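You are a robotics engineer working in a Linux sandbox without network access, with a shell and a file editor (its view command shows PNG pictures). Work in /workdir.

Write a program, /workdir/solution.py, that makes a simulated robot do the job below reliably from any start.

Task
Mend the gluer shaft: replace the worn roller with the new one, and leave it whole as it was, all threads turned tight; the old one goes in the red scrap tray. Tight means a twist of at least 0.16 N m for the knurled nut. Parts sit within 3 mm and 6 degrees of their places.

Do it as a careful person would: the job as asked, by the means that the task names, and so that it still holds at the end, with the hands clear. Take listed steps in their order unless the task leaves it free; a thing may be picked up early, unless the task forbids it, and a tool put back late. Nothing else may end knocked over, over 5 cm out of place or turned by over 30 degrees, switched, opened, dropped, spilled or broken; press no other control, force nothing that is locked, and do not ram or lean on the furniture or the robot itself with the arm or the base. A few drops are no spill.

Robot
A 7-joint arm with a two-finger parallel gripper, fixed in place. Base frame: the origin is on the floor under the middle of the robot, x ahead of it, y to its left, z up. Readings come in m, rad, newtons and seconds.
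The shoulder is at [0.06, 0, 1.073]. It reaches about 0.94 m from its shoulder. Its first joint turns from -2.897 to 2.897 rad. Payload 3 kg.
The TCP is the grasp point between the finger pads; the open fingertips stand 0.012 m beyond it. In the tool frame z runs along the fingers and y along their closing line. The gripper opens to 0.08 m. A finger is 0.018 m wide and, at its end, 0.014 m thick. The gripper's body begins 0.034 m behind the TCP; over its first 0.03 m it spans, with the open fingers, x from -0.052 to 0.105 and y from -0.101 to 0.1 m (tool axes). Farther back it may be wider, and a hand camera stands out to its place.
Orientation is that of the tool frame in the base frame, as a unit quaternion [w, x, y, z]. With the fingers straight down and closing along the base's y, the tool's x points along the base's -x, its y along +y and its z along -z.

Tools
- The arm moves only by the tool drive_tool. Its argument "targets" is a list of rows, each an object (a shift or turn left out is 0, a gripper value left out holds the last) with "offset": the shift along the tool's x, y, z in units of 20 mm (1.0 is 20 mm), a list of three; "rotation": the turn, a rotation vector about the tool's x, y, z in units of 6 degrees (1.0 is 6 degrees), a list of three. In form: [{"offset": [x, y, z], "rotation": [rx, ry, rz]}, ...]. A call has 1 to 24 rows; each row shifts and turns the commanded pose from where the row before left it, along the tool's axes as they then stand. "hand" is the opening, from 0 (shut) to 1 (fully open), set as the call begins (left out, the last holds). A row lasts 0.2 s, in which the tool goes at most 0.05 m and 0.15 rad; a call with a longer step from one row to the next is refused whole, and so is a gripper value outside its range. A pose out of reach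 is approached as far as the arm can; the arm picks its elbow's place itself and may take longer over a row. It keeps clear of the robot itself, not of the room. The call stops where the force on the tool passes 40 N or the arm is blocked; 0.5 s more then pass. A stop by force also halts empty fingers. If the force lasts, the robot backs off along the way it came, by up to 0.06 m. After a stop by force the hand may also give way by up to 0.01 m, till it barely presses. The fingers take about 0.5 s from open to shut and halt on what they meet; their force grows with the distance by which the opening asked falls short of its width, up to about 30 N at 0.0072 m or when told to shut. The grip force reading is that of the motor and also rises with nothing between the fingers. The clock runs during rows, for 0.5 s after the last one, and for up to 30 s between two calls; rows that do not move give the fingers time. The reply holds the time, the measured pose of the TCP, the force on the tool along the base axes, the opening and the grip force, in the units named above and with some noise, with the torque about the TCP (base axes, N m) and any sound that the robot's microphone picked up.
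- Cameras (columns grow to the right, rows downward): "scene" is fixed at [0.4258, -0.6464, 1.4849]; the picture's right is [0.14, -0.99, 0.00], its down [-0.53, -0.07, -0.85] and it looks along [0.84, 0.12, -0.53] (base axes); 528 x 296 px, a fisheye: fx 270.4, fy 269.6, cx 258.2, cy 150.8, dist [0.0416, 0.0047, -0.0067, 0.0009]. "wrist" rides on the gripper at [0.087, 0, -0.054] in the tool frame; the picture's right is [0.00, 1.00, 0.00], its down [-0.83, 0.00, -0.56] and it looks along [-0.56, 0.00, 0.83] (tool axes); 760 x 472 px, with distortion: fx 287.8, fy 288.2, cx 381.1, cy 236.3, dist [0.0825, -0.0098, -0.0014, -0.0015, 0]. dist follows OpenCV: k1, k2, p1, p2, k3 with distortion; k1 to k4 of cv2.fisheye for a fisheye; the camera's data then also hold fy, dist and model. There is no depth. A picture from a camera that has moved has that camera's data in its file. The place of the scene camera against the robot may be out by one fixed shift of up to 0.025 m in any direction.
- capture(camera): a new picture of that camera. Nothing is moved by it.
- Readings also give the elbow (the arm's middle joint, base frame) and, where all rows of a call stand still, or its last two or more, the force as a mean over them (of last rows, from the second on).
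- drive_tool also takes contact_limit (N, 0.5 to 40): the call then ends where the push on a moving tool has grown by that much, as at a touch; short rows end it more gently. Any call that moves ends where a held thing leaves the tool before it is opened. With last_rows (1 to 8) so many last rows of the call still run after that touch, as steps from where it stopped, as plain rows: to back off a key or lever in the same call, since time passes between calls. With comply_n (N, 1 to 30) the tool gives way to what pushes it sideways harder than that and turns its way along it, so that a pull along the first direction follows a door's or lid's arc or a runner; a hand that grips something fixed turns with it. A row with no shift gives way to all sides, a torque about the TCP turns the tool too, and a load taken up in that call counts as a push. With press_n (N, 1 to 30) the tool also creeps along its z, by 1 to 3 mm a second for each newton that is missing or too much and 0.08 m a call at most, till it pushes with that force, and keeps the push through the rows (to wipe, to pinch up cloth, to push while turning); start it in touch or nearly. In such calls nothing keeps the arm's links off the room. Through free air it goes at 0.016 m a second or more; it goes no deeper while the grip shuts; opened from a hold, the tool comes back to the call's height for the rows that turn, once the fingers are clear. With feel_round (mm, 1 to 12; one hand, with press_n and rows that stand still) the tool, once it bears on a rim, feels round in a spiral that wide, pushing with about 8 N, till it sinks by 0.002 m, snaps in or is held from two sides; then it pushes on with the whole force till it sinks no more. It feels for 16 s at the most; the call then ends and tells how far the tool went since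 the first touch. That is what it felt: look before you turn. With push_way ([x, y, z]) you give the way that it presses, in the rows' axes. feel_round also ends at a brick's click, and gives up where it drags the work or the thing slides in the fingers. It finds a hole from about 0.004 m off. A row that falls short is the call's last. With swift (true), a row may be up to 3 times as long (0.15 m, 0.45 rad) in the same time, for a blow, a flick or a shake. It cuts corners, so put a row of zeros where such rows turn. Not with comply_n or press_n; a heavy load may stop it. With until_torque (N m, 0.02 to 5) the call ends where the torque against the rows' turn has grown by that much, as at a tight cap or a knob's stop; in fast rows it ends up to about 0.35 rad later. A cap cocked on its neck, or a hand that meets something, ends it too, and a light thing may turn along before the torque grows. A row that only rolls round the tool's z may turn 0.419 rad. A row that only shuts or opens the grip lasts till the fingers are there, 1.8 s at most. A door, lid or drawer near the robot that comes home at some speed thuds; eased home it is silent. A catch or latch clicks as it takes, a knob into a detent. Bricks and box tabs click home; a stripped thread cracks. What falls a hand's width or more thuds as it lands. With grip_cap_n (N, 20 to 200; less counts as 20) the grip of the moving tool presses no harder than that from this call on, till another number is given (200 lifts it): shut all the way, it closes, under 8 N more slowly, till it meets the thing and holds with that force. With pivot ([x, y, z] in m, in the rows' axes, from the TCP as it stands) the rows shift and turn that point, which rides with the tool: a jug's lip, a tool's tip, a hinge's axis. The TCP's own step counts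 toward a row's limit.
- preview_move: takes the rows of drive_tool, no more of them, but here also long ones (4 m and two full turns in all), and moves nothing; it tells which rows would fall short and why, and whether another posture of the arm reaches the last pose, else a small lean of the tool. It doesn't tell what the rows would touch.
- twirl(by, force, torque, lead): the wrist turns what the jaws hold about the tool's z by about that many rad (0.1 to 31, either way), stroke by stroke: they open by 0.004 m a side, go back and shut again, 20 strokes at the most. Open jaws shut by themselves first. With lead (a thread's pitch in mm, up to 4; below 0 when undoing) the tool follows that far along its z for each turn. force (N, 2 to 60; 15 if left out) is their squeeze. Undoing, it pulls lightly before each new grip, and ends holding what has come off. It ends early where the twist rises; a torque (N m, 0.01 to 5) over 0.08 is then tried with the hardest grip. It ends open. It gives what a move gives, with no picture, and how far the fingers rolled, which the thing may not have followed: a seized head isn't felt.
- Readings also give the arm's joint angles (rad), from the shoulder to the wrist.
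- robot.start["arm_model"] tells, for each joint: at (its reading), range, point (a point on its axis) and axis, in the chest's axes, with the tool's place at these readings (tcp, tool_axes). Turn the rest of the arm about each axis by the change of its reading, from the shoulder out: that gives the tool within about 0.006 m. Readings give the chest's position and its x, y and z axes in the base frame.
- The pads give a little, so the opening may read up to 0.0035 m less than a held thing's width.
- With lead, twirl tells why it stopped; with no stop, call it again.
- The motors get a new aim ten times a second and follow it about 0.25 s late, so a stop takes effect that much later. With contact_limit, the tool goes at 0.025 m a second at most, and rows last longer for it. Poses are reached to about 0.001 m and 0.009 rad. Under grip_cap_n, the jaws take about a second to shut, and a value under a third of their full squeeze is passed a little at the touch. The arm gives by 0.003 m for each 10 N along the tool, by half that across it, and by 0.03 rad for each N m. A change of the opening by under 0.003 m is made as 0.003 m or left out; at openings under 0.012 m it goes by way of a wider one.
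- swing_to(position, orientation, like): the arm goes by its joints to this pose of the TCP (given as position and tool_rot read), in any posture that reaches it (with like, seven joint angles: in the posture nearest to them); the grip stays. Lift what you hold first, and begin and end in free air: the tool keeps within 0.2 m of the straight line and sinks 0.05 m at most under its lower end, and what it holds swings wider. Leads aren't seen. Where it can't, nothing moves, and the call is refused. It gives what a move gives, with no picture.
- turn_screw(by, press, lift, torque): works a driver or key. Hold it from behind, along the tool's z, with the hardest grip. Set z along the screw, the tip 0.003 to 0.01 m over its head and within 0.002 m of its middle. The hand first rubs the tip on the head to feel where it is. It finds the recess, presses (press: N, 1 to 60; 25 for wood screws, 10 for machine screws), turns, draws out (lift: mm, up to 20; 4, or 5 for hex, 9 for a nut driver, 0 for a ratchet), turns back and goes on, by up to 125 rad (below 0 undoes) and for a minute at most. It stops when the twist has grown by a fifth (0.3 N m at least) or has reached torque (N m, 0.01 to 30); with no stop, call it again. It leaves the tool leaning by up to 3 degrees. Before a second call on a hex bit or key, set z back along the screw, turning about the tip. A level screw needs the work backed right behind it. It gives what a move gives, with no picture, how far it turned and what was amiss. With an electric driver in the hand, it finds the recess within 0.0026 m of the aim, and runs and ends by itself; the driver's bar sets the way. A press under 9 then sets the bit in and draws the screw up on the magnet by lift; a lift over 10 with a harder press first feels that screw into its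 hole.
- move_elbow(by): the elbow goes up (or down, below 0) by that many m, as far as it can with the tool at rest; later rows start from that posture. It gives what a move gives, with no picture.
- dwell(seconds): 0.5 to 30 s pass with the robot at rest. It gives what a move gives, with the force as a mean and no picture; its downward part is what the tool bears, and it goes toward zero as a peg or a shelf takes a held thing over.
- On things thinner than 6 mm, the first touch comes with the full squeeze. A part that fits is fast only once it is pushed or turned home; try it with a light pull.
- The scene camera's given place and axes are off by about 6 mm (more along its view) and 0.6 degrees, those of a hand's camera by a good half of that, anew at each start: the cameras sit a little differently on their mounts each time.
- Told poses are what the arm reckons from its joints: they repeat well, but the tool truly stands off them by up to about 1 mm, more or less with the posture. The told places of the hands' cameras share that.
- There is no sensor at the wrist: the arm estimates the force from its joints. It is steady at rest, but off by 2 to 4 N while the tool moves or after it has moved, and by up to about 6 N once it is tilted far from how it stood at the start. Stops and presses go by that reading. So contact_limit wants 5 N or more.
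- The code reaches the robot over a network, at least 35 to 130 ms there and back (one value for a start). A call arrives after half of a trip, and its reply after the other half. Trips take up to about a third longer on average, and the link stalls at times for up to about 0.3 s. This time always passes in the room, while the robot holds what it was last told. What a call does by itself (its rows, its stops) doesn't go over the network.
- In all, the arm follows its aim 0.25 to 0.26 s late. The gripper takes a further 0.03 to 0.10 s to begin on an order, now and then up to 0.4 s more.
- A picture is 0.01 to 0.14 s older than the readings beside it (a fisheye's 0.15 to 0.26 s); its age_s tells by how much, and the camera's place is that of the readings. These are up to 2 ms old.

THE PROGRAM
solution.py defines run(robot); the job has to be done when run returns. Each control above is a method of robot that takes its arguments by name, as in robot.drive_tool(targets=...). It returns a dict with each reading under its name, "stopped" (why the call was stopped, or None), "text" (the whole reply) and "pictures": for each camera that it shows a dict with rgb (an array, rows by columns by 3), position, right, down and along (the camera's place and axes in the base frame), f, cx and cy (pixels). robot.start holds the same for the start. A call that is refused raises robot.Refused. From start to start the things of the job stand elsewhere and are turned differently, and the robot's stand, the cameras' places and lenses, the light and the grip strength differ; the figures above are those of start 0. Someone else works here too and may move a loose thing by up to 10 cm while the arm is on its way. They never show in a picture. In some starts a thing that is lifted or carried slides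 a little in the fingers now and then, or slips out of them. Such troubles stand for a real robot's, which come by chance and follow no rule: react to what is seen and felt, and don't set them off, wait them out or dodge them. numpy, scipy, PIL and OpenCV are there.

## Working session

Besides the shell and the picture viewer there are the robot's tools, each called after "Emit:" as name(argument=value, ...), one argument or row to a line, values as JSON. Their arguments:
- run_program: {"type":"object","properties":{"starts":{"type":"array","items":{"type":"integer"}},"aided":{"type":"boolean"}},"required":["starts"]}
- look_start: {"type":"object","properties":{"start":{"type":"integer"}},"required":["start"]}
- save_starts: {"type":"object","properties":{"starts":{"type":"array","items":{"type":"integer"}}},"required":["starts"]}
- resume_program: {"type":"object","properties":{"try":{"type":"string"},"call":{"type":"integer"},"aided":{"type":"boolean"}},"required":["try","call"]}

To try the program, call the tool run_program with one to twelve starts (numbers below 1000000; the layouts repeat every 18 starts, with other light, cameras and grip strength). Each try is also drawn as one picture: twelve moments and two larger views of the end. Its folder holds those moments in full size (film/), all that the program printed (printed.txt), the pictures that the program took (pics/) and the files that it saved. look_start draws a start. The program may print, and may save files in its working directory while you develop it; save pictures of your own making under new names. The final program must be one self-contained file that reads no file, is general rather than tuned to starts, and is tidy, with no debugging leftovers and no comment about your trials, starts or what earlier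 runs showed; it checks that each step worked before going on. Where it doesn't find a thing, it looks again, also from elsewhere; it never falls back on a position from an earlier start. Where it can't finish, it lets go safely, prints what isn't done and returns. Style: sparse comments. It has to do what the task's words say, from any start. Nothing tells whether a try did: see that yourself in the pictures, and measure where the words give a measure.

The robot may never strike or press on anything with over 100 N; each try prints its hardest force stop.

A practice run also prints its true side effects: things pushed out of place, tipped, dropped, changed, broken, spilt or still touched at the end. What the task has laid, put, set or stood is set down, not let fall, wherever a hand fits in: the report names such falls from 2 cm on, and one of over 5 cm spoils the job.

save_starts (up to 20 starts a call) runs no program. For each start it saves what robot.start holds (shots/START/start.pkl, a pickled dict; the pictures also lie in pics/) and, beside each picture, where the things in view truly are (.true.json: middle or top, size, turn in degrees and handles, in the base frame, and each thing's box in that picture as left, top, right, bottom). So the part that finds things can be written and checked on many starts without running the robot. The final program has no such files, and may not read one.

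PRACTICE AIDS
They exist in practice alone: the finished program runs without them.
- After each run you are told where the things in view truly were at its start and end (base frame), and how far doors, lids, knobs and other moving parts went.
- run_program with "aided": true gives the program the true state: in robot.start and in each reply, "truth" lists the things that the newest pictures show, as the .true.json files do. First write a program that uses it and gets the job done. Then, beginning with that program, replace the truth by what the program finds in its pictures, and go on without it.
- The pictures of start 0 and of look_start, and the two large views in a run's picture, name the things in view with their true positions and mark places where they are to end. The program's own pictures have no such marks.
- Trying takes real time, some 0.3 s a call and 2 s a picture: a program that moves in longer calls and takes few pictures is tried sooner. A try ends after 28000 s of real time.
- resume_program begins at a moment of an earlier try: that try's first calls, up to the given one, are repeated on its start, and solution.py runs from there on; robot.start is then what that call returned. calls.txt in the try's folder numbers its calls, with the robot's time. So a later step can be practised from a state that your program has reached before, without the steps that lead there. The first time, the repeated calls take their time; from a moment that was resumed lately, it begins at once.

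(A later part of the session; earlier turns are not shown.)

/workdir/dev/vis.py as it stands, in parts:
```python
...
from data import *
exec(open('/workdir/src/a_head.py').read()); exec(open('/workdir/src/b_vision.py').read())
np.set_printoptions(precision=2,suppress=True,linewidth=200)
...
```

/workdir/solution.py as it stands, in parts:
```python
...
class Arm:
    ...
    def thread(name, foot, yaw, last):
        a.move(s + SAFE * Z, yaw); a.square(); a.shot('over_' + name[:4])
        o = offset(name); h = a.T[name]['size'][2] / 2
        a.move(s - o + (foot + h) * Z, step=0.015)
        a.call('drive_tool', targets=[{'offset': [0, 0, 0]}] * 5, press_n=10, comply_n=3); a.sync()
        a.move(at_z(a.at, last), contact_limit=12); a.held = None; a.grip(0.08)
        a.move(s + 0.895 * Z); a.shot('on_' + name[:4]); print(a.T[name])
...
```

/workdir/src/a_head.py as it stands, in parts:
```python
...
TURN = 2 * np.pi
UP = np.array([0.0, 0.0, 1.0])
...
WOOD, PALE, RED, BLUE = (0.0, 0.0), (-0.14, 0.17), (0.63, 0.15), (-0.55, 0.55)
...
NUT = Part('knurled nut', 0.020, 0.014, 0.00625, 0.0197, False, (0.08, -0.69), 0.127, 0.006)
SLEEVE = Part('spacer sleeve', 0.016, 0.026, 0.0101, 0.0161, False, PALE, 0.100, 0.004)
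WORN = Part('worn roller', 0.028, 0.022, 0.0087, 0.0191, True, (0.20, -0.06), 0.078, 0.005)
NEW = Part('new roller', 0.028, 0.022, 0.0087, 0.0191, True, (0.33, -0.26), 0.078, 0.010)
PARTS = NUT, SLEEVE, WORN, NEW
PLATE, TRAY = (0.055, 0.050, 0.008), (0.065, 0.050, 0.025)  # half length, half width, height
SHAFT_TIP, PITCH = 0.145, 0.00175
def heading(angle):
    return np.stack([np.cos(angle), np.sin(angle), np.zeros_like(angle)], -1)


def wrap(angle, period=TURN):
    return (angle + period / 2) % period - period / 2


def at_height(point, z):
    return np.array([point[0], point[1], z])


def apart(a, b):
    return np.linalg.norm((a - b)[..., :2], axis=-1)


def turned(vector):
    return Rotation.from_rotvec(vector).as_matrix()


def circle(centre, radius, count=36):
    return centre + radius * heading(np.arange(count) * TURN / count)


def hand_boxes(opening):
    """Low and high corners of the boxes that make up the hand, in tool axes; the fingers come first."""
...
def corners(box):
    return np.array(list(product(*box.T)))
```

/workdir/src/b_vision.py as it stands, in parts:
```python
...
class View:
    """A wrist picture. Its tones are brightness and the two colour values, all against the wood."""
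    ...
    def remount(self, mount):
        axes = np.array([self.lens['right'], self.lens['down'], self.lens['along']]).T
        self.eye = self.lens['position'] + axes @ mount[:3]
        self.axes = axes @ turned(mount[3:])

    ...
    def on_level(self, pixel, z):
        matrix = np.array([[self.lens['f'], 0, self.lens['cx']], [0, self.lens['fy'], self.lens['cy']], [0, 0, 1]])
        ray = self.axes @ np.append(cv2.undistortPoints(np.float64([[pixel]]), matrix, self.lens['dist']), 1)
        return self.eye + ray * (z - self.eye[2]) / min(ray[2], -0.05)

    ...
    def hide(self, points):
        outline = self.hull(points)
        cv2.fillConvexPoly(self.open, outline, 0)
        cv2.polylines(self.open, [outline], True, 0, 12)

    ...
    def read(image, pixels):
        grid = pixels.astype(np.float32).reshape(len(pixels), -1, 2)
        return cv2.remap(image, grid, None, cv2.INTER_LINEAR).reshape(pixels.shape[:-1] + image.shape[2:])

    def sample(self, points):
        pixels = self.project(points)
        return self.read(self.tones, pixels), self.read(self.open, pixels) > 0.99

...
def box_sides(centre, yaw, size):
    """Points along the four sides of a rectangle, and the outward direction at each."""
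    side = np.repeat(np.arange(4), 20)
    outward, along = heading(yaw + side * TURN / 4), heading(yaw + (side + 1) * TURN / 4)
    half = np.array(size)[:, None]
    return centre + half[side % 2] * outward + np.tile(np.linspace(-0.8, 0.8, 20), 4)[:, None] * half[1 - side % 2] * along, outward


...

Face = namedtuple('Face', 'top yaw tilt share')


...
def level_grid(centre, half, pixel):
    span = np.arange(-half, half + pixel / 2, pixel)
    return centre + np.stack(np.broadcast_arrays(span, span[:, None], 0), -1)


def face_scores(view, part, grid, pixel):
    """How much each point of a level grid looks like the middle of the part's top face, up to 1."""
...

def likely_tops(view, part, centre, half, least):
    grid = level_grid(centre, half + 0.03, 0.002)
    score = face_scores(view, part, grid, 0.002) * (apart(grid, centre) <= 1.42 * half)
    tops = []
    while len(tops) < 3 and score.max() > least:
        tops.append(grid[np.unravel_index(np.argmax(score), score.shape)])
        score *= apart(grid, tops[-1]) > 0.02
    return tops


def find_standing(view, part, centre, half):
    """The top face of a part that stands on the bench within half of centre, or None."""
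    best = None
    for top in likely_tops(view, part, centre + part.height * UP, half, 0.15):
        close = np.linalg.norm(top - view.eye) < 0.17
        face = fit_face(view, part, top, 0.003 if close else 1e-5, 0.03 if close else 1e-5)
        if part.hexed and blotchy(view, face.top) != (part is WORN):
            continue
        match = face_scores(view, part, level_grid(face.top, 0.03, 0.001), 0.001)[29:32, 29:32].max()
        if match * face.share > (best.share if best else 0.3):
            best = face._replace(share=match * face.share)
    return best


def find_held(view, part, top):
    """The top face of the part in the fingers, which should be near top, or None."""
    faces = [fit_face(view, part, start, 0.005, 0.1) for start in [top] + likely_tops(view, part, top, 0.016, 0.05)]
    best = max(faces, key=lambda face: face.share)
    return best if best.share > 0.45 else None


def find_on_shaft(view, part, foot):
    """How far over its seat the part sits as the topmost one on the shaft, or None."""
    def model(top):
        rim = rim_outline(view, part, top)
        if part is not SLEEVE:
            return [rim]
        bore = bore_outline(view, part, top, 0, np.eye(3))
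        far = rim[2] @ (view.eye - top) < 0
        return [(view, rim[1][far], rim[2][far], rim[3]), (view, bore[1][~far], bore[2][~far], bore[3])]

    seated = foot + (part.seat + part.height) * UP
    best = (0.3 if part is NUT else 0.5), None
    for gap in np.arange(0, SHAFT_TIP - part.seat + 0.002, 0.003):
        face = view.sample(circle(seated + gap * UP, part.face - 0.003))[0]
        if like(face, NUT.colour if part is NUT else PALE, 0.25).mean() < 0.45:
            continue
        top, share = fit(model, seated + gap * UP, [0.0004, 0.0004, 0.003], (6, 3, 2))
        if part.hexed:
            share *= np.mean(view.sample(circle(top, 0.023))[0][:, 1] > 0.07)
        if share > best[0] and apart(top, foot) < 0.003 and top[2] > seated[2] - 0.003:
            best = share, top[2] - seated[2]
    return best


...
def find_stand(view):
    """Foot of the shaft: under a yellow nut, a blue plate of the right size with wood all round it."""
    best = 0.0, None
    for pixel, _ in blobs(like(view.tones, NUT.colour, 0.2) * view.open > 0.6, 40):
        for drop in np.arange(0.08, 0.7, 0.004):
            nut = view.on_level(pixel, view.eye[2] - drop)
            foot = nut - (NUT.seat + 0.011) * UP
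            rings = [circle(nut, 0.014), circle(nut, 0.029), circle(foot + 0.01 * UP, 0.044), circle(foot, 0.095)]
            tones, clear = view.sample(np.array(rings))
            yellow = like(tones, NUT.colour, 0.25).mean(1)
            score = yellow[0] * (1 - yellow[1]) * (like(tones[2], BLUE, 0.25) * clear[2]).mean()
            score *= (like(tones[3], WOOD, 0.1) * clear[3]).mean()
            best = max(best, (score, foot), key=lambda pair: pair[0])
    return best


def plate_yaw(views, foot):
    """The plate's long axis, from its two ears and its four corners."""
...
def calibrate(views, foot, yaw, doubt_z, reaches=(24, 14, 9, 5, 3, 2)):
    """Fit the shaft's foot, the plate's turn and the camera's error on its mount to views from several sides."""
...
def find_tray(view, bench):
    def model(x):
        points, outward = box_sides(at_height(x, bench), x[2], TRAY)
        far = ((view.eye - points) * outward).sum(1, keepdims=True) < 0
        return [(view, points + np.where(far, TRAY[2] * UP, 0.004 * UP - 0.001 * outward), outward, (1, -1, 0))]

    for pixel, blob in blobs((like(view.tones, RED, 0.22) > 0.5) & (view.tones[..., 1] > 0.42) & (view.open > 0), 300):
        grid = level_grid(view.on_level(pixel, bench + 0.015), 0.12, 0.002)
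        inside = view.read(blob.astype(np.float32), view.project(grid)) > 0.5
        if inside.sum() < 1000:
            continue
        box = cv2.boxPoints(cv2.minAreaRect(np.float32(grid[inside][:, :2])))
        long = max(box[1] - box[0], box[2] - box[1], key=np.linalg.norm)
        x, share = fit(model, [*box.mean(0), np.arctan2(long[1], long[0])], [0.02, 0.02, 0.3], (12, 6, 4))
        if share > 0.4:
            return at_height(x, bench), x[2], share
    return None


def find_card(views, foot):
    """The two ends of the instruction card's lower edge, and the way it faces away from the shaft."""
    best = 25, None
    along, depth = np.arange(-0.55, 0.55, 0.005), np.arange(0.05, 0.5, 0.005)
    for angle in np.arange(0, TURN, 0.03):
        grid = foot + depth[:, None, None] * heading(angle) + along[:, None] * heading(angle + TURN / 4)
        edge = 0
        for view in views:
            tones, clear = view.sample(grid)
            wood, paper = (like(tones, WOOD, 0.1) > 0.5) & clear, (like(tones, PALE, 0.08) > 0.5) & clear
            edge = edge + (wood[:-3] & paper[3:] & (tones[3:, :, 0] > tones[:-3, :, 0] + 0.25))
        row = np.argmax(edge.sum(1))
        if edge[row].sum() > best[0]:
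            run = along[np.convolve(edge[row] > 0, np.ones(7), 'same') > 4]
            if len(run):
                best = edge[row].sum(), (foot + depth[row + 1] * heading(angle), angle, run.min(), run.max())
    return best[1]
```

```bash
cd /workdir
python - <<'E'
s=open('src/a_head.py').read()
s=s.replace("0.078, 0.005)","0.078, 0.0058)").replace("0.078, 0.010)","0.078, 0.011)")
open('src/a_head.py','w').write(s)
s=open('src/b_vision.py').read()
s=s.replace('''def likely_tops(view, part, centre, half, least):
    grid = level_grid(centre, half + 0.03, 0.002)
    score = face_scores(view, part, grid, 0.002) * (apart(grid, centre) <= 1.42 * half)
''','''def likely_tops(view, part, centre, half, least, possible=lambda points: True):
    grid = level_grid(centre, half + 0.03, 0.002)
    score = face_scores(view, part, grid, 0.002) * (apart(grid, centre) <= 1.42 * half) * possible(grid)
''')
s=s.replace('''def find_standing(view, part, centre, half):''','''def find_standing(view, part, centre, half, possible):''').replace("half, 0.15):","half, 0.15, possible):")
s=s.replace("            best = share, top[2] - seated[2]\n    return best\n","            best = share, top[2] - seated[2]\n    return best[1]\n")
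s=s.replace('''        if share > 0.4:
            return at_height(x, bench), x[2], share
''','''        if share > 0.4:
            return Place(at_height(x, bench), x[2])
''')
s=s.replace("Face = namedtuple('Face', 'top yaw tilt share')","Face = namedtuple('Face', 'top yaw tilt share')\nPlace = namedtuple('Place', 'point yaw')")
s=s.replace('''    """The two ends of the instruction card's lower edge, and the way it faces away from the shaft."""''','''    """The middle of the instruction card's lower edge and the way that it leans, or None."""''')
s=s.replace('''                best = edge[row].sum(), (foot + depth[row + 1] * heading(angle), angle, run.min(), run.max())
''','''                middle = foot + depth[row + 1] * heading(angle) + (run[0] + run[-1]) / 2 * heading(angle + TURN / 4)
                best = edge[row].sum(), Place(middle, angle)
''')
s=s.replace('''            best = max(best, (score, foot), key=lambda pair: pair[0])
    return best
''','''            best = max(best, (score, foot), key=lambda pair: pair[0])
    return best[1]
''').replace("    best = 0.0, None\n    for pixel, _ in blobs","    best = 0.15, None\n    for pixel, _ in blobs")
open('src/b_vision.py','w').write(s)
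E
cat > src/c_arm.py <<'E'
# ---------------------------------------------------------------- moving

SHOULDER = np.array([0.06, 0.0, 1.073])
LEAST_TURN, MOST_TURN = -1.7, 3.3  # the wrist's range: the hand's yaw less the arm's bearing
ROLL, GENTLE = 0.4, 0.002  # rows for turning about the fingers, and for closing in on a touch

# yaw: the way that the camera looks; lean: how far the fingers point back under the camera.
Pose = namedtuple('Pose', 'point yaw lean', defaults=[0.0])


class Mishap(Exception):
    """A step went wrong and may be tried again."""


class Dropped(Mishap):
    """A part has left the fingers."""


class Stuck(Exception):
    """The job can't go on."""


def bearing(point):
    return np.arctan2(point[1] - SHOULDER[1], point[0] - SHOULDER[0])


def at_radius(point, low, high):
    return at_height(SHOULDER, point[2]) + np.clip(apart(point, SHOULDER), low, high) * heading(bearing(point))


def tool_axes(yaw, lean):
    return np.array([-heading(yaw), heading(yaw + TURN / 4), -UP]).T @ turned([0, lean, 0])


def raised(pose, z):
    return pose._replace(point=at_height(pose.point, max(z, pose.point[2])))


def between(start, goal, count):
    return [Pose(*(a + (b - a) * k / count for a, b in zip(start, goal))) for k in range(1, count + 1)]


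def spare_reach(pose):
    along = tool_axes(pose.yaw, pose.lean)[:, 2]
    wrist = pose.point - 0.207 * along - SHOULDER
    return 0.712 - np.hypot(np.linalg.norm(np.cross(wrist, along)) - 0.088, wrist @ along)


def clearance(pose, opening, obstacles):
    local = (obstacles - pose.point) @ tool_axes(pose.yaw, pose.lean)
    boxes = hand_boxes(opening)[:, None]
    outside = np.maximum(np.maximum(boxes[:, :, 0] - local, local - boxes[:, :, 1]), 0)
    return np.sqrt((outside ** 2).sum(2).min())


class Arm:
    """Keeps track of the commanded pose, which the robot's rows start from, and of what is held."""

    def __init__(self, robot):
        self.robot, self.state, self.held = robot, robot.start, None
        self.pose = Pose(self.point, bearing(self.point) - self.state['joint angles'][6])
        self.sync()

    @property
    def point(self):
        return np.array(self.state['position'], float)

    @property
    def axes(self):
        return Rotation.from_quat(np.roll(self.state['tool_rot'], -1)).as_matrix()

    @property
    def twist(self):
        return self.state['torque'][2]

    def sync(self):
        self.aim = self.axes
        yaw = self.pose.yaw + wrap(np.arctan2(-self.aim[0, 1], self.aim[1, 1]) - self.pose.yaw)
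        self.pose = Pose(self.point, yaw, np.arctan2(self.aim[2, 0], -self.aim[2, 2]))

    def holds(self, part):
        return abs(self.state['grip_width'] + 0.001 - 2 * part.radius) < 0.004

    def call(self, control, **arguments):
        self.state = control(**arguments)
        if self.held and self.state['grip_width'] < 2 * self.held.radius - 0.012:
            self.sync()
            part, self.held = self.held, None
            raise Dropped(f'the {part.name} slipped out of the fingers')

    def rows(self, poses):
        point, axes, rows = self.pose.point, self.aim, []
        for pose in poses:
            new = tool_axes(pose.yaw, pose.lean)
            rows.append({'offset': ((pose.point - point) @ axes / 0.02).tolist(),
                         'rotation': (Rotation.from_matrix(axes.T @ new).as_rotvec() / np.radians(6)).tolist()})
            point, axes = pose.point, new
        return rows

    def reaches(self, poses):
        path = [pose for leg in zip([self.pose] + poses, poses) for pose in between(*leg, 4)]
        return 'short' not in self.robot.preview_move(targets=self.rows(path))['text']

    def go(self, goal, step=0.04, turn=0.14, **options):
        """Move in a straight line; False if it was stopped on the way."""
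        start = self.pose
        swing = np.hypot(goal.yaw - start.yaw, goal.lean - start.lean)
        count = int(np.ceil(max(1, np.linalg.norm(goal.point - start.point) / step, swing / turn)))
        path = between(start, goal, count)
        while path:
            batch, path = path[:24], path[24:]
            self.call(self.robot.drive_tool, targets=self.rows(batch), **options)
            self.pose, self.aim = batch[-1], tool_axes(*batch[-1][1:])
            if self.state['stopped']:
                self.sync()
                return False
        error = Rotation.from_matrix(self.aim.T @ self.axes).magnitude()
        arrived = np.linalg.norm(self.point - goal.point) < 0.008 and error < 0.05
        if not arrived or 'comply_n' in options:
            self.sync()
        return arrived or 'comply_n' in options

    def move(self, goal, **options):
        if not self.go(goal, **options):
            raise Mishap('the arm was held up on its way')

    def feel(self, goal, force):
        """Move gently until something is touched. Gives the height that was left."""
        self.go(goal, step=GENTLE, contact_limit=force)
        return abs(self.point[2] - goal.point[2])

    def rest(self, rows=1, **options):
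        self.call(self.robot.drive_tool, targets=[{'offset': [0, 0, 0]}] * rows, **options)

    def press(self, force):
        self.rest(5, press_n=force, comply_n=3)
        self.sync()

    def open(self, opening):
        self.held = None
        self.rest(hand=min(1.0, opening / 0.08))

    def shut_on(self, part, force=200):
        self.rest(hand=0.0, grip_cap_n=force)
        if not self.holds(part):
            self.open(2 * part.radius + 0.012)
            raise Mishap(f'the fingers missed the {part.name}')

    def square(self, pose):
        """Take the plain, elbow-up posture, in which poses repeat best, at a pose close to the present one."""
        joints, side = self.state['joint angles'], float(bearing(pose.point))
        axes = tool_axes(pose.yaw, pose.lean)
        try:
            self.call(self.robot.swing_to, position=pose.point.tolist(),
                      orientation=np.roll(Rotation.from_matrix(axes).as_quat(), 1).tolist(),
                      like=[side, joints[1], 0, joints[3], 0, joints[5], side - float(pose.yaw)])
        except self.robot.Refused:
            return
        self.pose, self.aim = pose, axes
        if self.state['stopped']:
            self.sync()
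E
cat > src/d_bench.py <<'E'
# ---------------------------------------------------------------- the bench

CARD_HALF, CARD_HEIGHT, CARD_SLOPE = 0.26, 0.26, 0.32


def within(points, place, size, margin=0.0):
    local = (points - place.point) @ turned(place.yaw * UP)
    return (np.abs(local[..., 0]) < size[0] + margin) & (np.abs(local[..., 1]) < size[1] + margin)


def cylinder(foot, radius, low, high):
    return np.vstack([circle(foot + z * UP, radius, 24) for z in np.linspace(low, high, int((high - low) / 0.012) + 2)])


class Bench:
    """What is known of the things on the bench."""

    def __init__(self, stand, card, views):
        self.stand, self.card, self.views = stand, card, views
        self.foot, self.z = stand.point, stand.point[2]
        self.tray = None
        self.fitted = [WORN, SLEEVE, NUT]
        self.loose = {}

    def stack(self):
        shaft = [cylinder(self.foot, 0.02, 0.01, 0.08), cylinder(self.foot, 0.028, 0.042, 0.064),
                 cylinder(self.foot, 0.01, 0.08, SHAFT_TIP)]
        return np.vstack(shaft + [cylinder(self.foot, p.radius, p.seat, p.seat + p.height) for p in self.fitted])

    def obstacles(self, but=None, stack=True):
        things = [box_sides(self.foot + PLATE[2] * UP, self.stand.yaw, np.array(PLATE) * k)[0] for k in (0.6, 0.8, 1)]
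        things += [circle(self.foot + side * heading(self.stand.yaw) + 0.006 * UP, 0.011, 8) for side in (-0.066, 0.066)]
        things += [cylinder(face.top, p.radius, -p.height, 0) for p, face in self.loose.items() if p is not but]
        if stack:
            things.append(self.stack())
        if self.tray:
            things += [box_sides(self.tray.point + z * UP, self.tray.yaw, np.array(TRAY) - inset)[0]
                       for z, inset in ((0.012, 0.003), (TRAY[2], 0.003), (TRAY[2], 0))]
        if self.card:
            slope = UP + CARD_SLOPE * heading(self.card.yaw)
            edge = self.card.point + np.outer(np.arange(-CARD_HALF, CARD_HALF, 0.015), heading(self.card.yaw + TURN / 4))
            things += [edge + z * slope - 0.003 * heading(self.card.yaw) for z in np.arange(0, CARD_HEIGHT, 0.02)]
        return np.vstack(things)

    def behind_card(self, points, margin=0.0):
        if not self.card:
            return np.zeros(points.shape[:-1], bool)
        return within(points, Place(self.card.point + 0.3 * heading(self.card.yaw), self.card.yaw), (0.3, CARD_HALF), margin)

    def in_tray(self, point):
        return self.tray is not None and within(point, self.tray, TRAY, -0.012)

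    def level(self, point):
        """Height of what a part stands on at this point."""
        if within(point, self.stand, PLATE):
            return self.z + PLATE[2]
        return self.z + (0.004 if self.in_tray(point) else 0)

    def scan(self, view, held=None):
        """Note where the tray and the loose parts are. Gives those that are in the picture."""
        view.hide(self.stack())
        seen = set()
        tray = find_tray(view, self.z)
        if tray and not self.behind_card(tray.point):
            self.tray = tray
            seen.add(TRAY)
        middle = view.on_level((view.lens['cx'], view.lens['cy']), self.z)
        for part in PARTS:
            if part is held or part in self.fitted:
                continue

            def possible(points):
                taken = [apart(points, face.top) < 0.02 for other, face in self.loose.items() if other is not part]
                return ~np.any(taken + [self.behind_card(points)], 0)

            face = find_standing(view, part, middle, 0.08 + view.eye[2] - self.z, possible)
            if face:
                self.loose[part] = face
                seen.add(part)
        return seen

    def bare(self, point):
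        """Whether the first pictures showed nothing but wood round a point."""
        rings = np.array([circle(point, radius, 18) for radius in (0.02, 0.05, 0.08)])
        samples = [view.sample(rings) for view in self.views]
        wood = [(like(tones, WOOD, 0.1) > 0.5) & (np.abs(tones[..., 0]) < 0.6) & clear for tones, clear in samples]
        return np.any(wood, 0).mean() > 0.95

    def room_at(self, point):
        room = [apart(point, self.foot) - 0.07] + [apart(point, face.top) - p.radius for p, face in self.loose.items()]
        return min(room + ([apart(point, self.tray.point) - 0.085] if self.tray else []))

    def free_spots(self):
        """Places to set a part down, the best first."""
        spots = [spot for radius in np.arange(0.15, 0.31, 0.03) for spot in circle(self.foot, radius, 30)
                 if 0.4 < apart(spot, SHOULDER) < 0.7 and self.room_at(spot) > 0.055
                 and not self.behind_card(spot, 0.12) and self.bare(spot)]
        return sorted(spots, key=lambda spot: apart(spot, self.foot) - 3 * min(self.room_at(spot), 0.1))
E
cat > src/e_job.py <<'E'
# ---------------------------------------------------------------- the job

LEANS = 0.0, 0.2, 0.35, -0.2, 0.5, 0.73
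DEEP_LEAN = 0.73  # lets the hand's body pass the shaft's tip while the fingers hold the seated roller
SWEEP = MOST_TURN - LEAST_TURN
THREAD_START = 0.0105  # the nut's height over its seat where the thread lets go of it

# offset: from the TCP to the part's top, and twist: the turn of its hexagon, both as at yaw 0.
Hold = namedtuple('Hold', 'offset twist lean tilt')


class Job:
    def __init__(self, robot):
        self.robot, self.arm = robot, Arm(robot)
        self.wood, self.mount = None, np.zeros(6)
        self.bench = self.hold = self.carried = None
        self.todo = [('find the shaft', self.survey), ('take off the nut', lambda: self.set_aside(NUT)),
                     ('take off the sleeve', lambda: self.set_aside(SLEEVE)), ('scrap the worn roller', self.scrap),
                     ('fit the new roller', lambda: self.refit(NEW)), ('put back the sleeve', lambda: self.refit(SLEEVE)),
                     ('put back the nut', lambda: self.refit(NUT)), ('tighten the nut', self.tighten),
                     ('check the scrap tray', self.check_tray)]

    def mend(self):
        while self.todo:
            self.persist(self.todo[0][1])
            del self.todo[0]

    def persist(self, step):
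        for attempt in range(10):
            try:
                if attempt:
                    self.recover()
                return step()
            except Mishap as mishap:
                trouble = mishap
                print(f'Trying again: {mishap}.')
        raise Stuck(trouble)

    def recover(self):
        """Back away, and see whether a part that has slipped is on the shaft."""
        part, near = self.carried, self.arm.point
        if not self.arm.held:
            self.arm.rest(8)
            self.arm.open(self.arm.state['grip_width'] + 0.008)
        if self.bench:
            self.rise()
        if part and not self.arm.held:
            if apart(near, self.bench.foot) < 0.03 and self.gap(part) is not None:
                self.bench.fitted.append(part)
            self.carried = None

    def finish(self):
        """Set down what is held and lift the hand clear."""
        try:
            if self.arm.held:
                self.park()
        except (Mishap, self.robot.Refused):
            if self.arm.held:
                self.arm.feel(self.arm.pose._replace(point=at_height(self.arm.point, self.bench.z)), 6)
        self.arm.open(self.arm.state['grip_width'] + 0.008)
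        if self.bench:
            self.arm.go(raised(self.arm.pose, self.transit + 0.03))

    # ------------------------------------------------------------ looking

    def look(self):
        return View(self.robot.capture(camera='wrist')['pictures']['wrist'], self.wood, self.mount)

    def look_past_fingers(self, view=None):
        view = view or self.look()
        for box in hand_boxes(self.arm.state['grip_width'])[:6]:
            view.hide(self.arm.point + corners(box) @ self.arm.axes.T)
        return view

    def scan(self):
        """Take a picture; note how the held part sits and where the loose things are."""
        view, part = self.look(), self.arm.held
        if part:
            to_base = turned(self.arm.pose.yaw * UP)
            face = find_held(view, part, self.arm.point + to_base @ self.hold.offset)
            if face:
                self.hold = Hold((face.top - self.arm.point) @ to_base, face.yaw - self.arm.pose.yaw, self.hold.lean,
                                 np.linalg.norm(face.tilt))
            view.hide(cylinder(self.arm.point + to_base @ self.hold.offset, part.radius, -part.height, 0))
        return self.bench.scan(self.look_past_fingers(view), part)

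    def survey(self):
        arm, first = self.arm, bearing(np.array(self.robot.start['position']))
        for swing in 0, 0.5, -0.5, 1.0, -1.0, 1.5, -1.5:
            arm.move(Pose(SHOULDER + 0.42 * heading(first + swing) + 0.08 * UP, first + swing), hand=1.0)
            self.wood = None
            views = [self.look_past_fingers()]
            self.wood, foot = views[0].wood, find_stand(views[0])
            if foot is not None:
                arm.move(Pose(foot - 0.12 * heading(bearing(foot)) + 0.38 * UP, bearing(foot), 0.25))
                views.append(self.look_past_fingers())
                foot = find_stand(views[1])
            if foot is not None:
                break
        else:
            raise Stuck('the shaft is nowhere to be seen')

        over = Pose(foot + (SHAFT_TIP + 0.055) * UP, bearing(foot))
        arm.move(over)
        arm.square(over)
        for turn in -1.55, 1.55, 3.1, 0:
            arm.move(over._replace(yaw=over.yaw + turn), turn=ROLL)
            views.append(self.look_past_fingers())
        foot, yaw, _, share = calibrate(views[2:], foot, plate_yaw(views[2:], foot), 0.01)
        if share > 0.4:
            foot, yaw, mount, share = calibrate(views[2:], self.touch_tip(foot), yaw, 0.0002)
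        if share < 0.45:
            raise Mishap('the stand is not as it should look')
        self.mount = mount
        for view in views:
            view.remount(mount)
        self.bench = Bench(Place(foot, yaw), find_card(views[:2], foot), views)
        self.transit, self.lowest = foot[2] + SHAFT_TIP + 0.045, foot[2] + SHAFT_TIP - 0.032
        for view in views:
            self.bench.scan(view)

    def touch_tip(self, foot):
        """Feel for the shaft's tip with shut fingers; gives the foot at its true height."""
        arm, tip = self.arm, Pose(foot + (SHAFT_TIP + 0.012) * UP, bearing(foot))
        arm.move(raised(tip, tip.point[2] + 0.025), hand=0.0)
        heights = []
        while len(heights) < 2 or abs(heights[-1] - heights[-2]) > 0.001:
            if len(heights) > 4 or arm.feel(tip._replace(point=tip.point - 0.02 * UP), 6) < 0.002:
                raise Mishap("the shaft's tip could not be felt")
            heights.append(arm.point[2])
            arm.move(tip._replace(point=at_height(tip.point, heights[-1] + 0.008)))
        arm.move(raised(tip, heights[-1] + 0.033))
        return at_height(foot, heights[-1] - 0.012 - SHAFT_TIP)

    def search(self, thing, near):
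        """Look from one place after another until a loose part or the tray is seen."""
        bench, side = self.bench, bearing(self.bench.foot)
        if not self.arm.held:
            self.rise()
            self.arm.open(0.08)
        areas = [near] + [bench.foot + 0.22 * heading(side + turn) for turn in (3.14, 1.3, -1.3)] + [bench.foot]
        for area, turn in [*product(areas[:1], (0, 1.6, 3.1)), *product((0, 1.6), areas[1:])]:
            if np.ndim(turn):
                area, turn = turn, area
            point = at_radius(at_height(area - 0.06 * heading(bearing(area) + turn), bench.z + 0.25), 0.4, 0.75)
            if self.travel(Pose(point, bearing(point) + turn, self.hold.lean if self.arm.held else 0)):
                if thing in self.scan():
                    return
        raise Stuck(f'the {"tray" if thing is TRAY else thing.name} is nowhere to be seen')

    def gap(self, part):
        """How far over its seat a part sits on the shaft; None if it isn't there."""
        for turn in 0, 0, 1.6:
            if apart(self.arm.point, self.bench.foot) < 0.01:
                gap = find_on_shaft(self.look(), part, self.bench.foot)
                if gap is not None:
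                    return gap
            self.over_shaft(turn, opening=0.08)
        return find_on_shaft(self.look(), part, self.bench.foot)

    # ------------------------------------------------------------ getting about

    def rise(self):
        if self.arm.point[2] < self.transit - 0.003:
            self.arm.move(raised(self.arm.pose, self.transit), step=0.03)

    def travel(self, goal):
        """Go over everything to a pose at or above goal; False if there is no way."""
        self.rise()
        start, over, obstacles = self.arm.pose, raised(goal, self.transit), self.bench.obstacles()
        routes = [[over]]
        for z in self.transit, self.transit + 0.1:
            routes.append([raised(pose._replace(point=at_radius(pose.point, 0.45, 0.6)), z) for pose in (start, over)] + [over])
        least = min(0.012, *(clearance(pose, 0.08, obstacles) - 0.002 for pose in (start, over)))
        for route in routes:
            path = [pose for leg in zip([start] + route, route) for pose in between(*leg, 12)]
            if all(clearance(pose, 0.08, obstacles) >= least for pose in path) and self.arm.reaches(route + [goal]):
                for pose in route:
                    self.arm.move(pose)
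                return True
        return False

    def over_shaft(self, turn=0.0, opening=None):
        pose = Pose(at_height(self.bench.foot, self.transit), bearing(self.bench.foot) + turn)
        if not self.travel(pose):
            raise Mishap('there is no way to the shaft')
        if abs(turn) < 0.6:
            self.arm.square(pose)
        if opening and abs(self.arm.state['grip_width'] - opening) > 0.003:
            self.arm.open(opening)

    def options(self, part, top, lean, stack=True):
        """Poses and openings with which the hand fits round a part whose top is there, the best first."""
        obstacles = self.bench.obstacles(part, stack)
        obstacles = obstacles[np.argsort(np.linalg.norm(obstacles - top - 0.05 * UP, axis=1))[:900]]
        swept = np.vstack([obstacles - z * UP for z in (0, 0.025, 0.06, 0.11)])
        options = []
        for turn, slack in product(np.linspace(LEAST_TURN + 0.1, MOST_TURN - 0.05, 28), (0.02, 0.008)):
            pose = self.pose_at(part, top, bearing(top) + turn, lean)
            opening = min(0.08, 2 * part.radius + slack)
            body = np.vstack([corners(box) for box in hand_boxes(opening)[6:]]) @ tool_axes(pose.yaw, lean)[2]
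            spare = min(spare_reach(pose), spare_reach(raised(pose, self.transit)))
            if spare < 0 or pose.point[2] + body.min() < self.bench.z + 0.008:
                continue
            room = clearance(pose, opening, swept)
            if room > 0.0025:
                usual = 2.35 if lean > 0.4 else 0.0
                cost = 0.15 * abs(turn - usual) - 60 * min(room, 0.02) - 20 * min(spare, 0.025) - 15 * slack
                options.append((cost, pose, opening))
        return [option[1:] for option in sorted(options, key=lambda option: option[0])]

    def pose_at(self, part, top, yaw, lean):
        """The pose that grips a part whose top is there, or that brings the held one there."""
        if self.arm.held is part:
            return Pose(top - turned(yaw * UP) @ self.hold.offset, yaw, lean)
        point = top - part.height / 2 * UP - part.rise * tool_axes(yaw, lean)[:, 2]
        tips = 0.012 * np.cos(lean) + 0.009 * abs(np.sin(lean)) + 0.0006
        return raised(Pose(point, yaw, lean), top[2] - part.height + tips)

    def approach(self, part, top, leans, stack=True):
        """Travel to above the best of the options, and give it."""
        for lean in leans:
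            for pose, opening in self.options(part, top, lean, stack)[:8]:
                if self.travel(pose):
                    return pose, opening
        return None, None

    # ------------------------------------------------------------ picking up and setting down

    def grip(self, part, pose, top, hexagon=0.0):
        if self.arm.feel(pose, 8) > 0.004:
            raise Mishap(f'the hand met something on its way to the {part.name}')
        self.arm.shut_on(part)
        self.arm.held = self.carried = part
        self.hold = Hold((top - pose.point) @ turned(pose.yaw * UP), hexagon - pose.yaw, pose.lean, 0.0)
        self.bench.loose.pop(part, None)
        if part in self.bench.fitted:
            self.bench.fitted.remove(part)

    def top_of(self, part):
        top = self.bench.loose[part].top
        level = self.bench.level(top) + part.height
        return top if top[2] > level + 0.005 else at_height(top, level)

    def pick(self, part, leans):
        """Lift a part off the bench, with one of these leans if the hand fits so."""
        arm, bench = self.arm, self.bench
        for _ in range(6):
            if part not in bench.loose:
                self.search(part, arm.point)
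            top = self.top_of(part)
            pose, opening = self.approach(part, top, [*leans, *(lean for lean in LEANS if lean not in leans)])
            if pose is None:
                self.search(part, top)
                raise Mishap(f'the hand does not fit round the {part.name}')
            for z in None, pose.point[2] + 0.04:
                if z:
                    arm.move(raised(self.pose_at(part, self.top_of(part), pose.yaw, pose.lean), z), hand=opening / 0.08)
                elif arm.state['grip_width'] < opening - 0.003:
                    arm.open(opening)
                if part not in self.scan():
                    self.search(part, top)
                    break
                if apart(self.top_of(part), top) > (0.004 if z else 0.008):
                    break
                top = self.top_of(part)
            else:
                self.grip(part, self.pose_at(part, top, pose.yaw, pose.lean), top, bench.loose[part].yaw)
                return self.rise()
        raise Mishap(f'the {part.name} could not be picked up')

    def fetch(self, part, leans):
        """Get a part into the hand, upright and with one of these leans; it is gripped anew if need be."""
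        for _ in range(3):
            if self.arm.held is part and self.hold.lean in leans and self.hold.tilt < 0.045:
                return
            if self.arm.held:
                self.park()
            self.pick(part, leans)
        raise Mishap(f'the {part.name} could not be gripped the right way')

    def set_down(self, pose, opening, foot):
        arm, part = self.arm, self.arm.held
        top = foot + part.height * UP
        pose = self.pose_at(part, top - 0.0015 * UP, pose.yaw, pose.lean)
        arm.move(raised(pose, pose.point[2] + 0.035))
        if arm.feel(pose, 6) > 0.009:
            raise Mishap(f'something is in the way of the {part.name}')
        arm.open(opening)
        self.bench.loose[part], self.carried = Face(top, 0.0, np.zeros(3), 0.0), None
        self.rise()
        if part not in self.scan():
            self.search(part, top)

    def park(self):
        """Set the held part down on a free spot of the bench."""
        part = self.arm.held
        for spot in self.bench.free_spots()[:25]:
            if self.bench.room_at(spot) > 0.055:
                pose, opening = self.approach(part, spot + part.height * UP, [self.hold.lean])
                if pose is not None:
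                    self.scan()
                    if self.bench.room_at(spot) > 0.045:
                        return self.set_down(pose, opening, spot)
        raise Mishap(f'there is no room for the {part.name}')

    # ------------------------------------------------------------ taking apart

    def stroke(self, gap, start, angle, force=200):
        """Turn the nut once by the wrist, following its thread. Gives the gap that it should have now."""
        arm, seat = self.arm, self.nut_pose(0.0, 0.0)
        arm.move(self.nut_pose(gap, start), turn=ROLL)
        arm.shut_on(NUT, force)
        gap = min(gap + angle * PITCH / TURN, THREAD_START)
        arm.go(self.nut_pose(gap, start + angle), turn=ROLL)
        arm.open(0.052)
        return gap

    def nut_pose(self, gap, turn):
        foot = self.bench.foot
        return Pose(foot + (NUT.seat + NUT.height / 2 + 0.003 + gap) * UP, bearing(foot) + turn)

    def reach_nut(self, gap):
        self.over_shaft(opening=0.056)
        if self.arm.feel(self.nut_pose(gap, 0.0), 8) > 0.004:
            raise Mishap('the hand met something on its way to the nut')
        self.arm.move(self.nut_pose(gap, 0.0))

    def unscrew(self, gap):
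        self.reach_nut(gap)
        for _ in range(int(np.ceil(max(THREAD_START + 0.0005 - gap, 0.001) / (SWEEP * PITCH / TURN)))):
            gap = self.stroke(gap, LEAST_TURN, SWEEP)
        self.arm.move(self.nut_pose(gap, 0.0), turn=ROLL)
        gap = self.gap(NUT)
        if gap is None or gap < THREAD_START - 0.0012:
            raise Mishap('the nut is still on its thread')
        return gap

    def take_off(self, part, gap):
        """Grip a part on the shaft and lift it clear."""
        arm, foot = self.arm, self.bench.foot
        top = foot + (part.seat + part.height + gap) * UP
        pose = self.pose_at(part, top, bearing(foot), 0.0)
        if pose.point[2] < self.lowest:
            self.over_shaft(opening=0.08)
            pose, _ = self.approach(part, top, [DEEP_LEAN], stack=False)
            if pose is None:
                raise Stuck(f'the hand does not fit round the {part.name}')
            arm.move(raised(pose, foot[2] + SHAFT_TIP))
        elif part is not NUT or arm.point[2] > self.transit - 0.01:
            self.over_shaft(opening=0.08)
            arm.move(raised(pose, foot[2] + SHAFT_TIP + 0.02))
        self.grip(part, pose, top)
        if part is NUT and arm.feel(raised(pose, pose.point[2] + 0.008), 10) > 0.002:
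            arm.go(pose)
            arm.open(0.052)
            raise Mishap('the nut is still on its thread')
        clear = pose.point[2] + SHAFT_TIP - part.seat - gap + 0.003
        arm.move(raised(pose, max(clear, arm.point[2])), step=0.008, comply_n=4)
        arm.move(raised(pose, self.transit))

    def free(self, part):
        """Take a part off the shaft if it is still there."""
        if part in self.bench.fitted:
            gap = self.gap(part)
            if gap is None:
                raise Mishap(f'the {part.name} is not to be seen on the shaft')
            self.take_off(part, self.unscrew(gap) if part is NUT else gap)

    def set_aside(self, part):
        self.free(part)
        if not self.arm.held:
            self.search(part, self.arm.point)
            if not self.bench.in_tray(self.bench.loose[part].top):
                return
            self.pick(part, LEANS)
        self.park()

    def scrap(self):
        bench = self.bench

        def inside():
            return bench.tray.point + 0.004 * UP

        if bench.tray is None:
            self.search(TRAY, bench.foot)
        self.free(WORN)
        for _ in range(6):
            top = inside() + WORN.height * UP
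            pose = None
            if self.arm.held:
                pose, opening = self.approach(WORN, top, [self.hold.lean])
            if pose is None:
                if self.arm.held:
                    self.park()
                self.pick(WORN, [lean for lean in LEANS if self.options(WORN, top, lean)])
            elif TRAY not in self.scan():
                self.search(TRAY, top)
            elif apart(inside(), top) < 0.004:
                self.set_down(pose, opening, inside())
                if bench.in_tray(bench.loose[WORN].top):
                    return
        raise Mishap('the worn roller is not in the tray')

    def check_tray(self):
        self.search(WORN, self.bench.tray.point)
        if not self.bench.in_tray(self.bench.loose[WORN].top):
            self.scrap()

    # ------------------------------------------------------------ putting together

    def thread_on(self, part):
        """Lower the held part over the shaft as far as the hand can follow it, and let go."""
        arm, foot = self.arm, self.bench.foot
        self.over_shaft()
        self.scan()
        if self.hold.tilt > 0.045:
            raise Mishap(f'the {part.name} has tilted in the fingers')
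        yaw = bearing(foot)
        if part.hexed:
            yaw += wrap(self.bench.stand.yaw - self.hold.twist - yaw, TURN / 6)
            self.over_shaft(yaw - bearing(foot))
            self.scan()
            yaw += wrap(self.bench.stand.yaw - self.hold.twist - yaw, TURN / 6)

        def with_foot_at(height):
            return self.pose_at(part, foot + (height + part.height) * UP, yaw, 0.0)

        rim, through = (SHAFT_TIP, SHAFT_TIP - 0.004) if part is NUT else (NUT.seat - 0.001, NUT.seat - 0.005)
        arm.move(with_foot_at(SHAFT_TIP + 0.008))
        if arm.feel(with_foot_at(rim + 0.003), 8) > 0.003:
            raise Mishap(f"the {part.name} met the shaft's tip")
        for wiggle in 0, 0.06, -0.06, 0.13, -0.13:
            if wiggle:
                arm.move(with_foot_at(rim + 0.002)._replace(yaw=yaw + wiggle))
            arm.press(6 if part is NUT else 10)
            if arm.point[2] < with_foot_at(through).point[2]:
                break
        else:
            raise Mishap(f'the {part.name} does not slide onto the shaft')
        if part is not NUT:
            z = max(with_foot_at(part.seat - 0.002).point[2], self.lowest)
            arm.feel(Pose(at_height(arm.point, z), arm.pose.yaw), 12)
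        arm.open(2 * part.radius + 0.016)
        self.bench.fitted.append(part)
        self.carried = None
        if part is not NUT:
            arm.move(raised(arm.pose, foot[2] + SHAFT_TIP + 0.015), hand=1.0)

    def push_home(self, part):
        """Press the roller down with the fingertips, one on each side of the shaft."""
        self.over_shaft(opening=0.032)
        self.arm.feel(Pose(at_height(self.bench.foot, self.lowest - 0.002), self.arm.pose.yaw), 20)
        self.over_shaft(opening=0.08)

    def refit(self, part):
        if part not in self.bench.fitted:
            self.fetch(part, [0.0])
            self.thread_on(part)
        gap = self.gap(part)
        if gap is None:
            self.bench.fitted.remove(part)
            raise Mishap(f'the {part.name} is not on the shaft')
        if gap > (THREAD_START + 0.003 if part is NUT else 0.0025):
            if part.hexed and gap < 0.016:
                self.push_home(part)
            else:
                self.take_off(part, gap)
            raise Mishap(f'the {part.name} has not gone home')

    def tighten(self):
        gap = self.gap(NUT)
        if gap is None:
            return self.refit(NUT)
        self.reach_nut(gap)
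        for _ in range(10):
            # Whole strokes stop well short of the seat; the rest is done by feel.
            angle = 0.9 * gap * TURN / PITCH - 1.6
            if angle < 0.7:
                break
            count = int(np.ceil(angle / SWEEP))
            for _ in range(1 if gap > THREAD_START - 0.001 else count):
                gap = self.stroke(gap - 0.0003, MOST_TURN, -angle / count, 30) + 0.0003
            gap = self.gap(NUT)
            if gap is None:
                raise Mishap('the nut is not on the shaft')
            if self.arm.point[2] > self.transit - 0.01:
                self.reach_nut(gap)
        else:
            raise Mishap('the nut does not run down its thread')
        if not any(self.snug(force) for force in (30, 30, 200)):
            raise Mishap('the nut does not come tight')
        gap = self.gap(NUT)
        if gap is None or gap > 0.0012:
            raise Mishap('the nut is not down on its seat')

    def snug(self, force):
        """Turn the nut on in small steps until it resists; True if it then bears the twist that it needs."""
        arm = self.arm

        def turn_to(turn):
            arm.go(self.nut_pose(0.0, turn))
            return arm.twist

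        def steady_twist():
            readings = []
            for _ in range(3):
                arm.rest(2)
                readings.append(arm.twist)
            return np.mean(readings)

        turns = np.arange(MOST_TURN - 0.7, LEAST_TURN, -0.11)
        arm.move(self.nut_pose(0.0, turns[0]), turn=ROLL)
        idle = np.mean([turn_to(turn) for turn in turns[1:5]])
        arm.shut_on(NUT, force)
        twists = [0.0, 0.0]
        for turn in turns[5:]:
            twists.append(turn_to(turn) - idle)
            if twists[-1] > 0.45 or np.mean(twists[-3:]) > 0.26:
                break
        loaded = steady_twist()
        arm.open(0.052)
        return loaded - steady_twist() > 0.19


def run(robot):
    job = Job(robot)
    try:
        job.mend()
    except (Stuck, robot.Refused) as trouble:
        print(f'Stopped: {trouble}. Not done: {", ".join(name for name, _ in job.todo)}.')
    try:
        job.finish()
    except (Mishap, robot.Refused) as trouble:
        print(f'The hand is not clear: {trouble}.')
    if not job.todo:
        print('The new roller is on the shaft, the nut is tight and the worn roller is in the scrap tray.')
E
cat > src/z_debug.py <<'E'
# ---------------------------------------------------------------- development shim
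import pickle as _pk, sys as _sys, time as _time, traceback as _tb
_LOG = open('log.txt', 'w', buffering=1); _say = print
np.set_printoptions(precision=4, suppress=True, linewidth=220)
_TN = {NUT: 'knurled nut', SLEEVE: 'long spacer sleeve', WORN: 'worn roller', NEW: 'new roller'}
def _log(*a): _say(*a, file=_LOG)
def print(*a): _log('>>>', *a); _say(*a)
_T = {}; _J = []
def _stack():
    f = _sys._getframe(2); n = []
    while f:
        if f.f_code.co_name not in ('call', 'go', 'move', '<lambda>', 'mend', 'persist', 'run', '_run', 'inner', '<listcomp>', '<genexpr>') and f.f_code.co_filename == _stack.__code__.co_filename: n.append(f.f_code.co_name)
        f = f.f_back
    return '.'.join(n[::-1])
class _Spy:
    def __init__(self, robot): self.r = robot; self.start = robot.start; self.Refused = robot.Refused; self.last = robot.start; self.n = 0; self.c = 0
    def __getattr__(self, name):
        def inner(**kw):
            where = _stack()
            try: r = getattr(self.r, name)(**kw)
            except self.Refused as e: _log('REFUSED', name, where, e); raise
            self.c += 1
            for t in r.get('truth', []): _T[t['name']] = t
            if name == 'capture':
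                self.n += 1; d = dict(r); d['last'] = {k: v for k, v in self.last.items() if k != 'pictures'}
                if _J: d['job'] = dict(wood=_J[0].wood, mount=_J[0].mount, held=_J[0].arm.held and _J[0].arm.held.name, foot=_J[0].bench and _J[0].bench.foot)
                if _SAVE: _pk.dump(d, open(f'{self.n:02d}_{where.split(".")[0]}.pkl', 'wb'))
                _log(f'#{self.c} SHOT {self.n} {where}')
            elif name == 'preview_move':
                if 'short' in r['text']: _log(f'#{self.c} preview', where, r['text'][:150])
            else:
                self.last = r
                extra = [l for l in r['text'].split('\n') if 'sound' in l or 'out of reach' in l or 'thud' in l or 'crack' in l]
                o = {k: v for k, v in kw.items() if k not in ('targets', 'position', 'orientation', 'like')}
                _log(f"#{self.c} {r['time']} {where} n={len(kw.get('targets', []))} {o or ''} p={r['position']} F={r['ft_force']} Tz={r['torque'][2]} w={r['grip_width']} g={r['grip_force']} q3={r['joint angles'][2]}", r['stopped'] and 'STOP ' + r['stopped'][:70] or '', extra or '')
            return r
        return inner
_SAVE = True
def _wrap(name, show):
    f = globals()[name]
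    def inner(*a, **k):
        t = _time.process_time(); r = f(*a, **k); s = show(r, *a)
        if s: _log('     ', name, s, f'({_time.process_time() - t:.1f}s)')
        return r
    globals()[name] = inner
def _err(face, part):
    t = _T.get(_TN[part])
    if not t: return ''
    return f"err {((face.top - t['centre'] - part.height / 2 * UP) * 1000).round(1)} yaw {np.degrees(wrap(face.yaw - np.radians(t['yaw']), TURN / 6)) * part.hexed:.1f} truetilt {t['tilt']}"
_wrap('find_standing', lambda r, v, p, *a: r and f'{p.name} {r.top} share {r.share:.2f} {_err(r, p)}')
_wrap('find_held', lambda r, v, p, *a: f'{p.name} ' + (f'{r.top} tilt {np.degrees(r.tilt[:2]).round(1)} share {r.share:.2f} {_err(r, p)}' if r else 'NONE'))
_wrap('find_on_shaft', lambda r, v, p, f: f"{p.name} gap {r if r is None else round(r * 1000, 2)} true {_T.get(_TN[p], {}).get('centre')} {_T.get(_TN[p], {}).get('yaw')}")
_wrap('find_tray', lambda r, *a: r and f"{r.point} {np.degrees(r.yaw):.1f} true {_T.get('scrap tray', {}).get('centre')}")
_wrap('find_stand', lambda r, *a: f'{r}')
_wrap('find_card', lambda r, *a: f'{r}')
_wrap('calibrate', lambda r, *a: f"{r} true {_T.get('belt roller', {}).get('centre')}")
_approach = Job.approach
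def _ap(self, part, top, leans, stack=True):
    p, o = _approach(self, part, top, leans, stack)
    _log('      approach', part.name, top, p and f'turn {p.yaw - bearing(top):.2f} lean {p.lean} open {o} room {clearance(p, o, self.bench.obstacles(part, stack)):.4f} spare {spare_reach(p):.3f}')
    return p, o
Job.approach = _ap
_init = Job.__init__
def _in(self, robot): _init(self, robot); _J.append(self)
Job.__init__ = _in
_run = run
def run(robot):
    try: _run(_Spy(robot))
    except Exception: _log(_tb.format_exc()); raise
    _log('cpu', _time.process_time())
E
cat > build.sh <<'E'
#!/bin/bash
cd /workdir
python - "$@" <<'P'
import sys
parts=['a_head','b_vision','c_arm','d_bench','e_job']+sys.argv[1:]
open('solution.py','w').write('\n\n\n'.join(open(f'src/{p}.py').read().strip('\n') for p in parts)+'\n')
P
python -c "import ast;ast.parse(open('/workdir/solution.py').read())" && wc -l solution.py
E
chmod +x build.sh; ./build.sh z_debug; python -m pyflakes solution.py 2>/dev/null | head
```

```text
1281 solution.py
```

Emit:
run_program(
  starts=[2],
  aided=true,
)

```text
start 2: the program ran to its end; ended at 438 s after 309 calls; force stops 0; side effects: none; picture: runs/015_start2/film.png
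truly, at the start (base frame, m): shaft collar middle [0.675, 0.05, 0.776], turned -90.0 degrees; belt roller middle [0.675, 0.05, 0.793], turned -90.0 degrees; short spacer sleeve middle [0.675, 0.05, 0.811], turned -90.0 degrees; new roller middle [0.601, -0.075, 0.751], turned -86.0 degrees; long spacer sleeve middle [0.675, 0.05, 0.853], turned -90.0 degrees; knurled nut middle [0.675, 0.05, 0.874], turned -90.0 degrees; worn roller middle [0.675, 0.05, 0.829], turned -90.0 degrees; red scrap tray top [0.76, -0.13, 0.744], turned -90.0 degrees; scrap tray middle [0.76, -0.13, 0.752], turned -90.0 degrees
truly, at the end (base frame, m): shaft collar middle [0.675, 0.05, 0.776], turned -90.0 degrees; belt roller middle [0.675, 0.05, 0.793], turned -90.0 degrees; short spacer sleeve middle [0.675, 0.05, 0.811], turned -90.0 degrees; new roller middle [0.675, 0.05, 0.829], turned -90.0 degrees; long spacer sleeve middle [0.675, 0.05, 0.853], turned -90.0 degrees; knurled nut middle [0.675, 0.05, 0.874], turned 44.0 degrees; worn roller middle [0.76, -0.131, 0.755], turned -126.0 degrees; red scrap tray top [0.76, -0.13, 0.744], turned -90.0 degrees; scrap tray middle [0.76, -0.13, 0.752], turned -90.0 degrees; leaflet middle [0.994, 0.044, 0.873], turned -80.0 degrees
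Trying again: the nut is still on its thread.
The new roller is on the shaft, the nut is tight and the worn roller is in the scrap tray.
```

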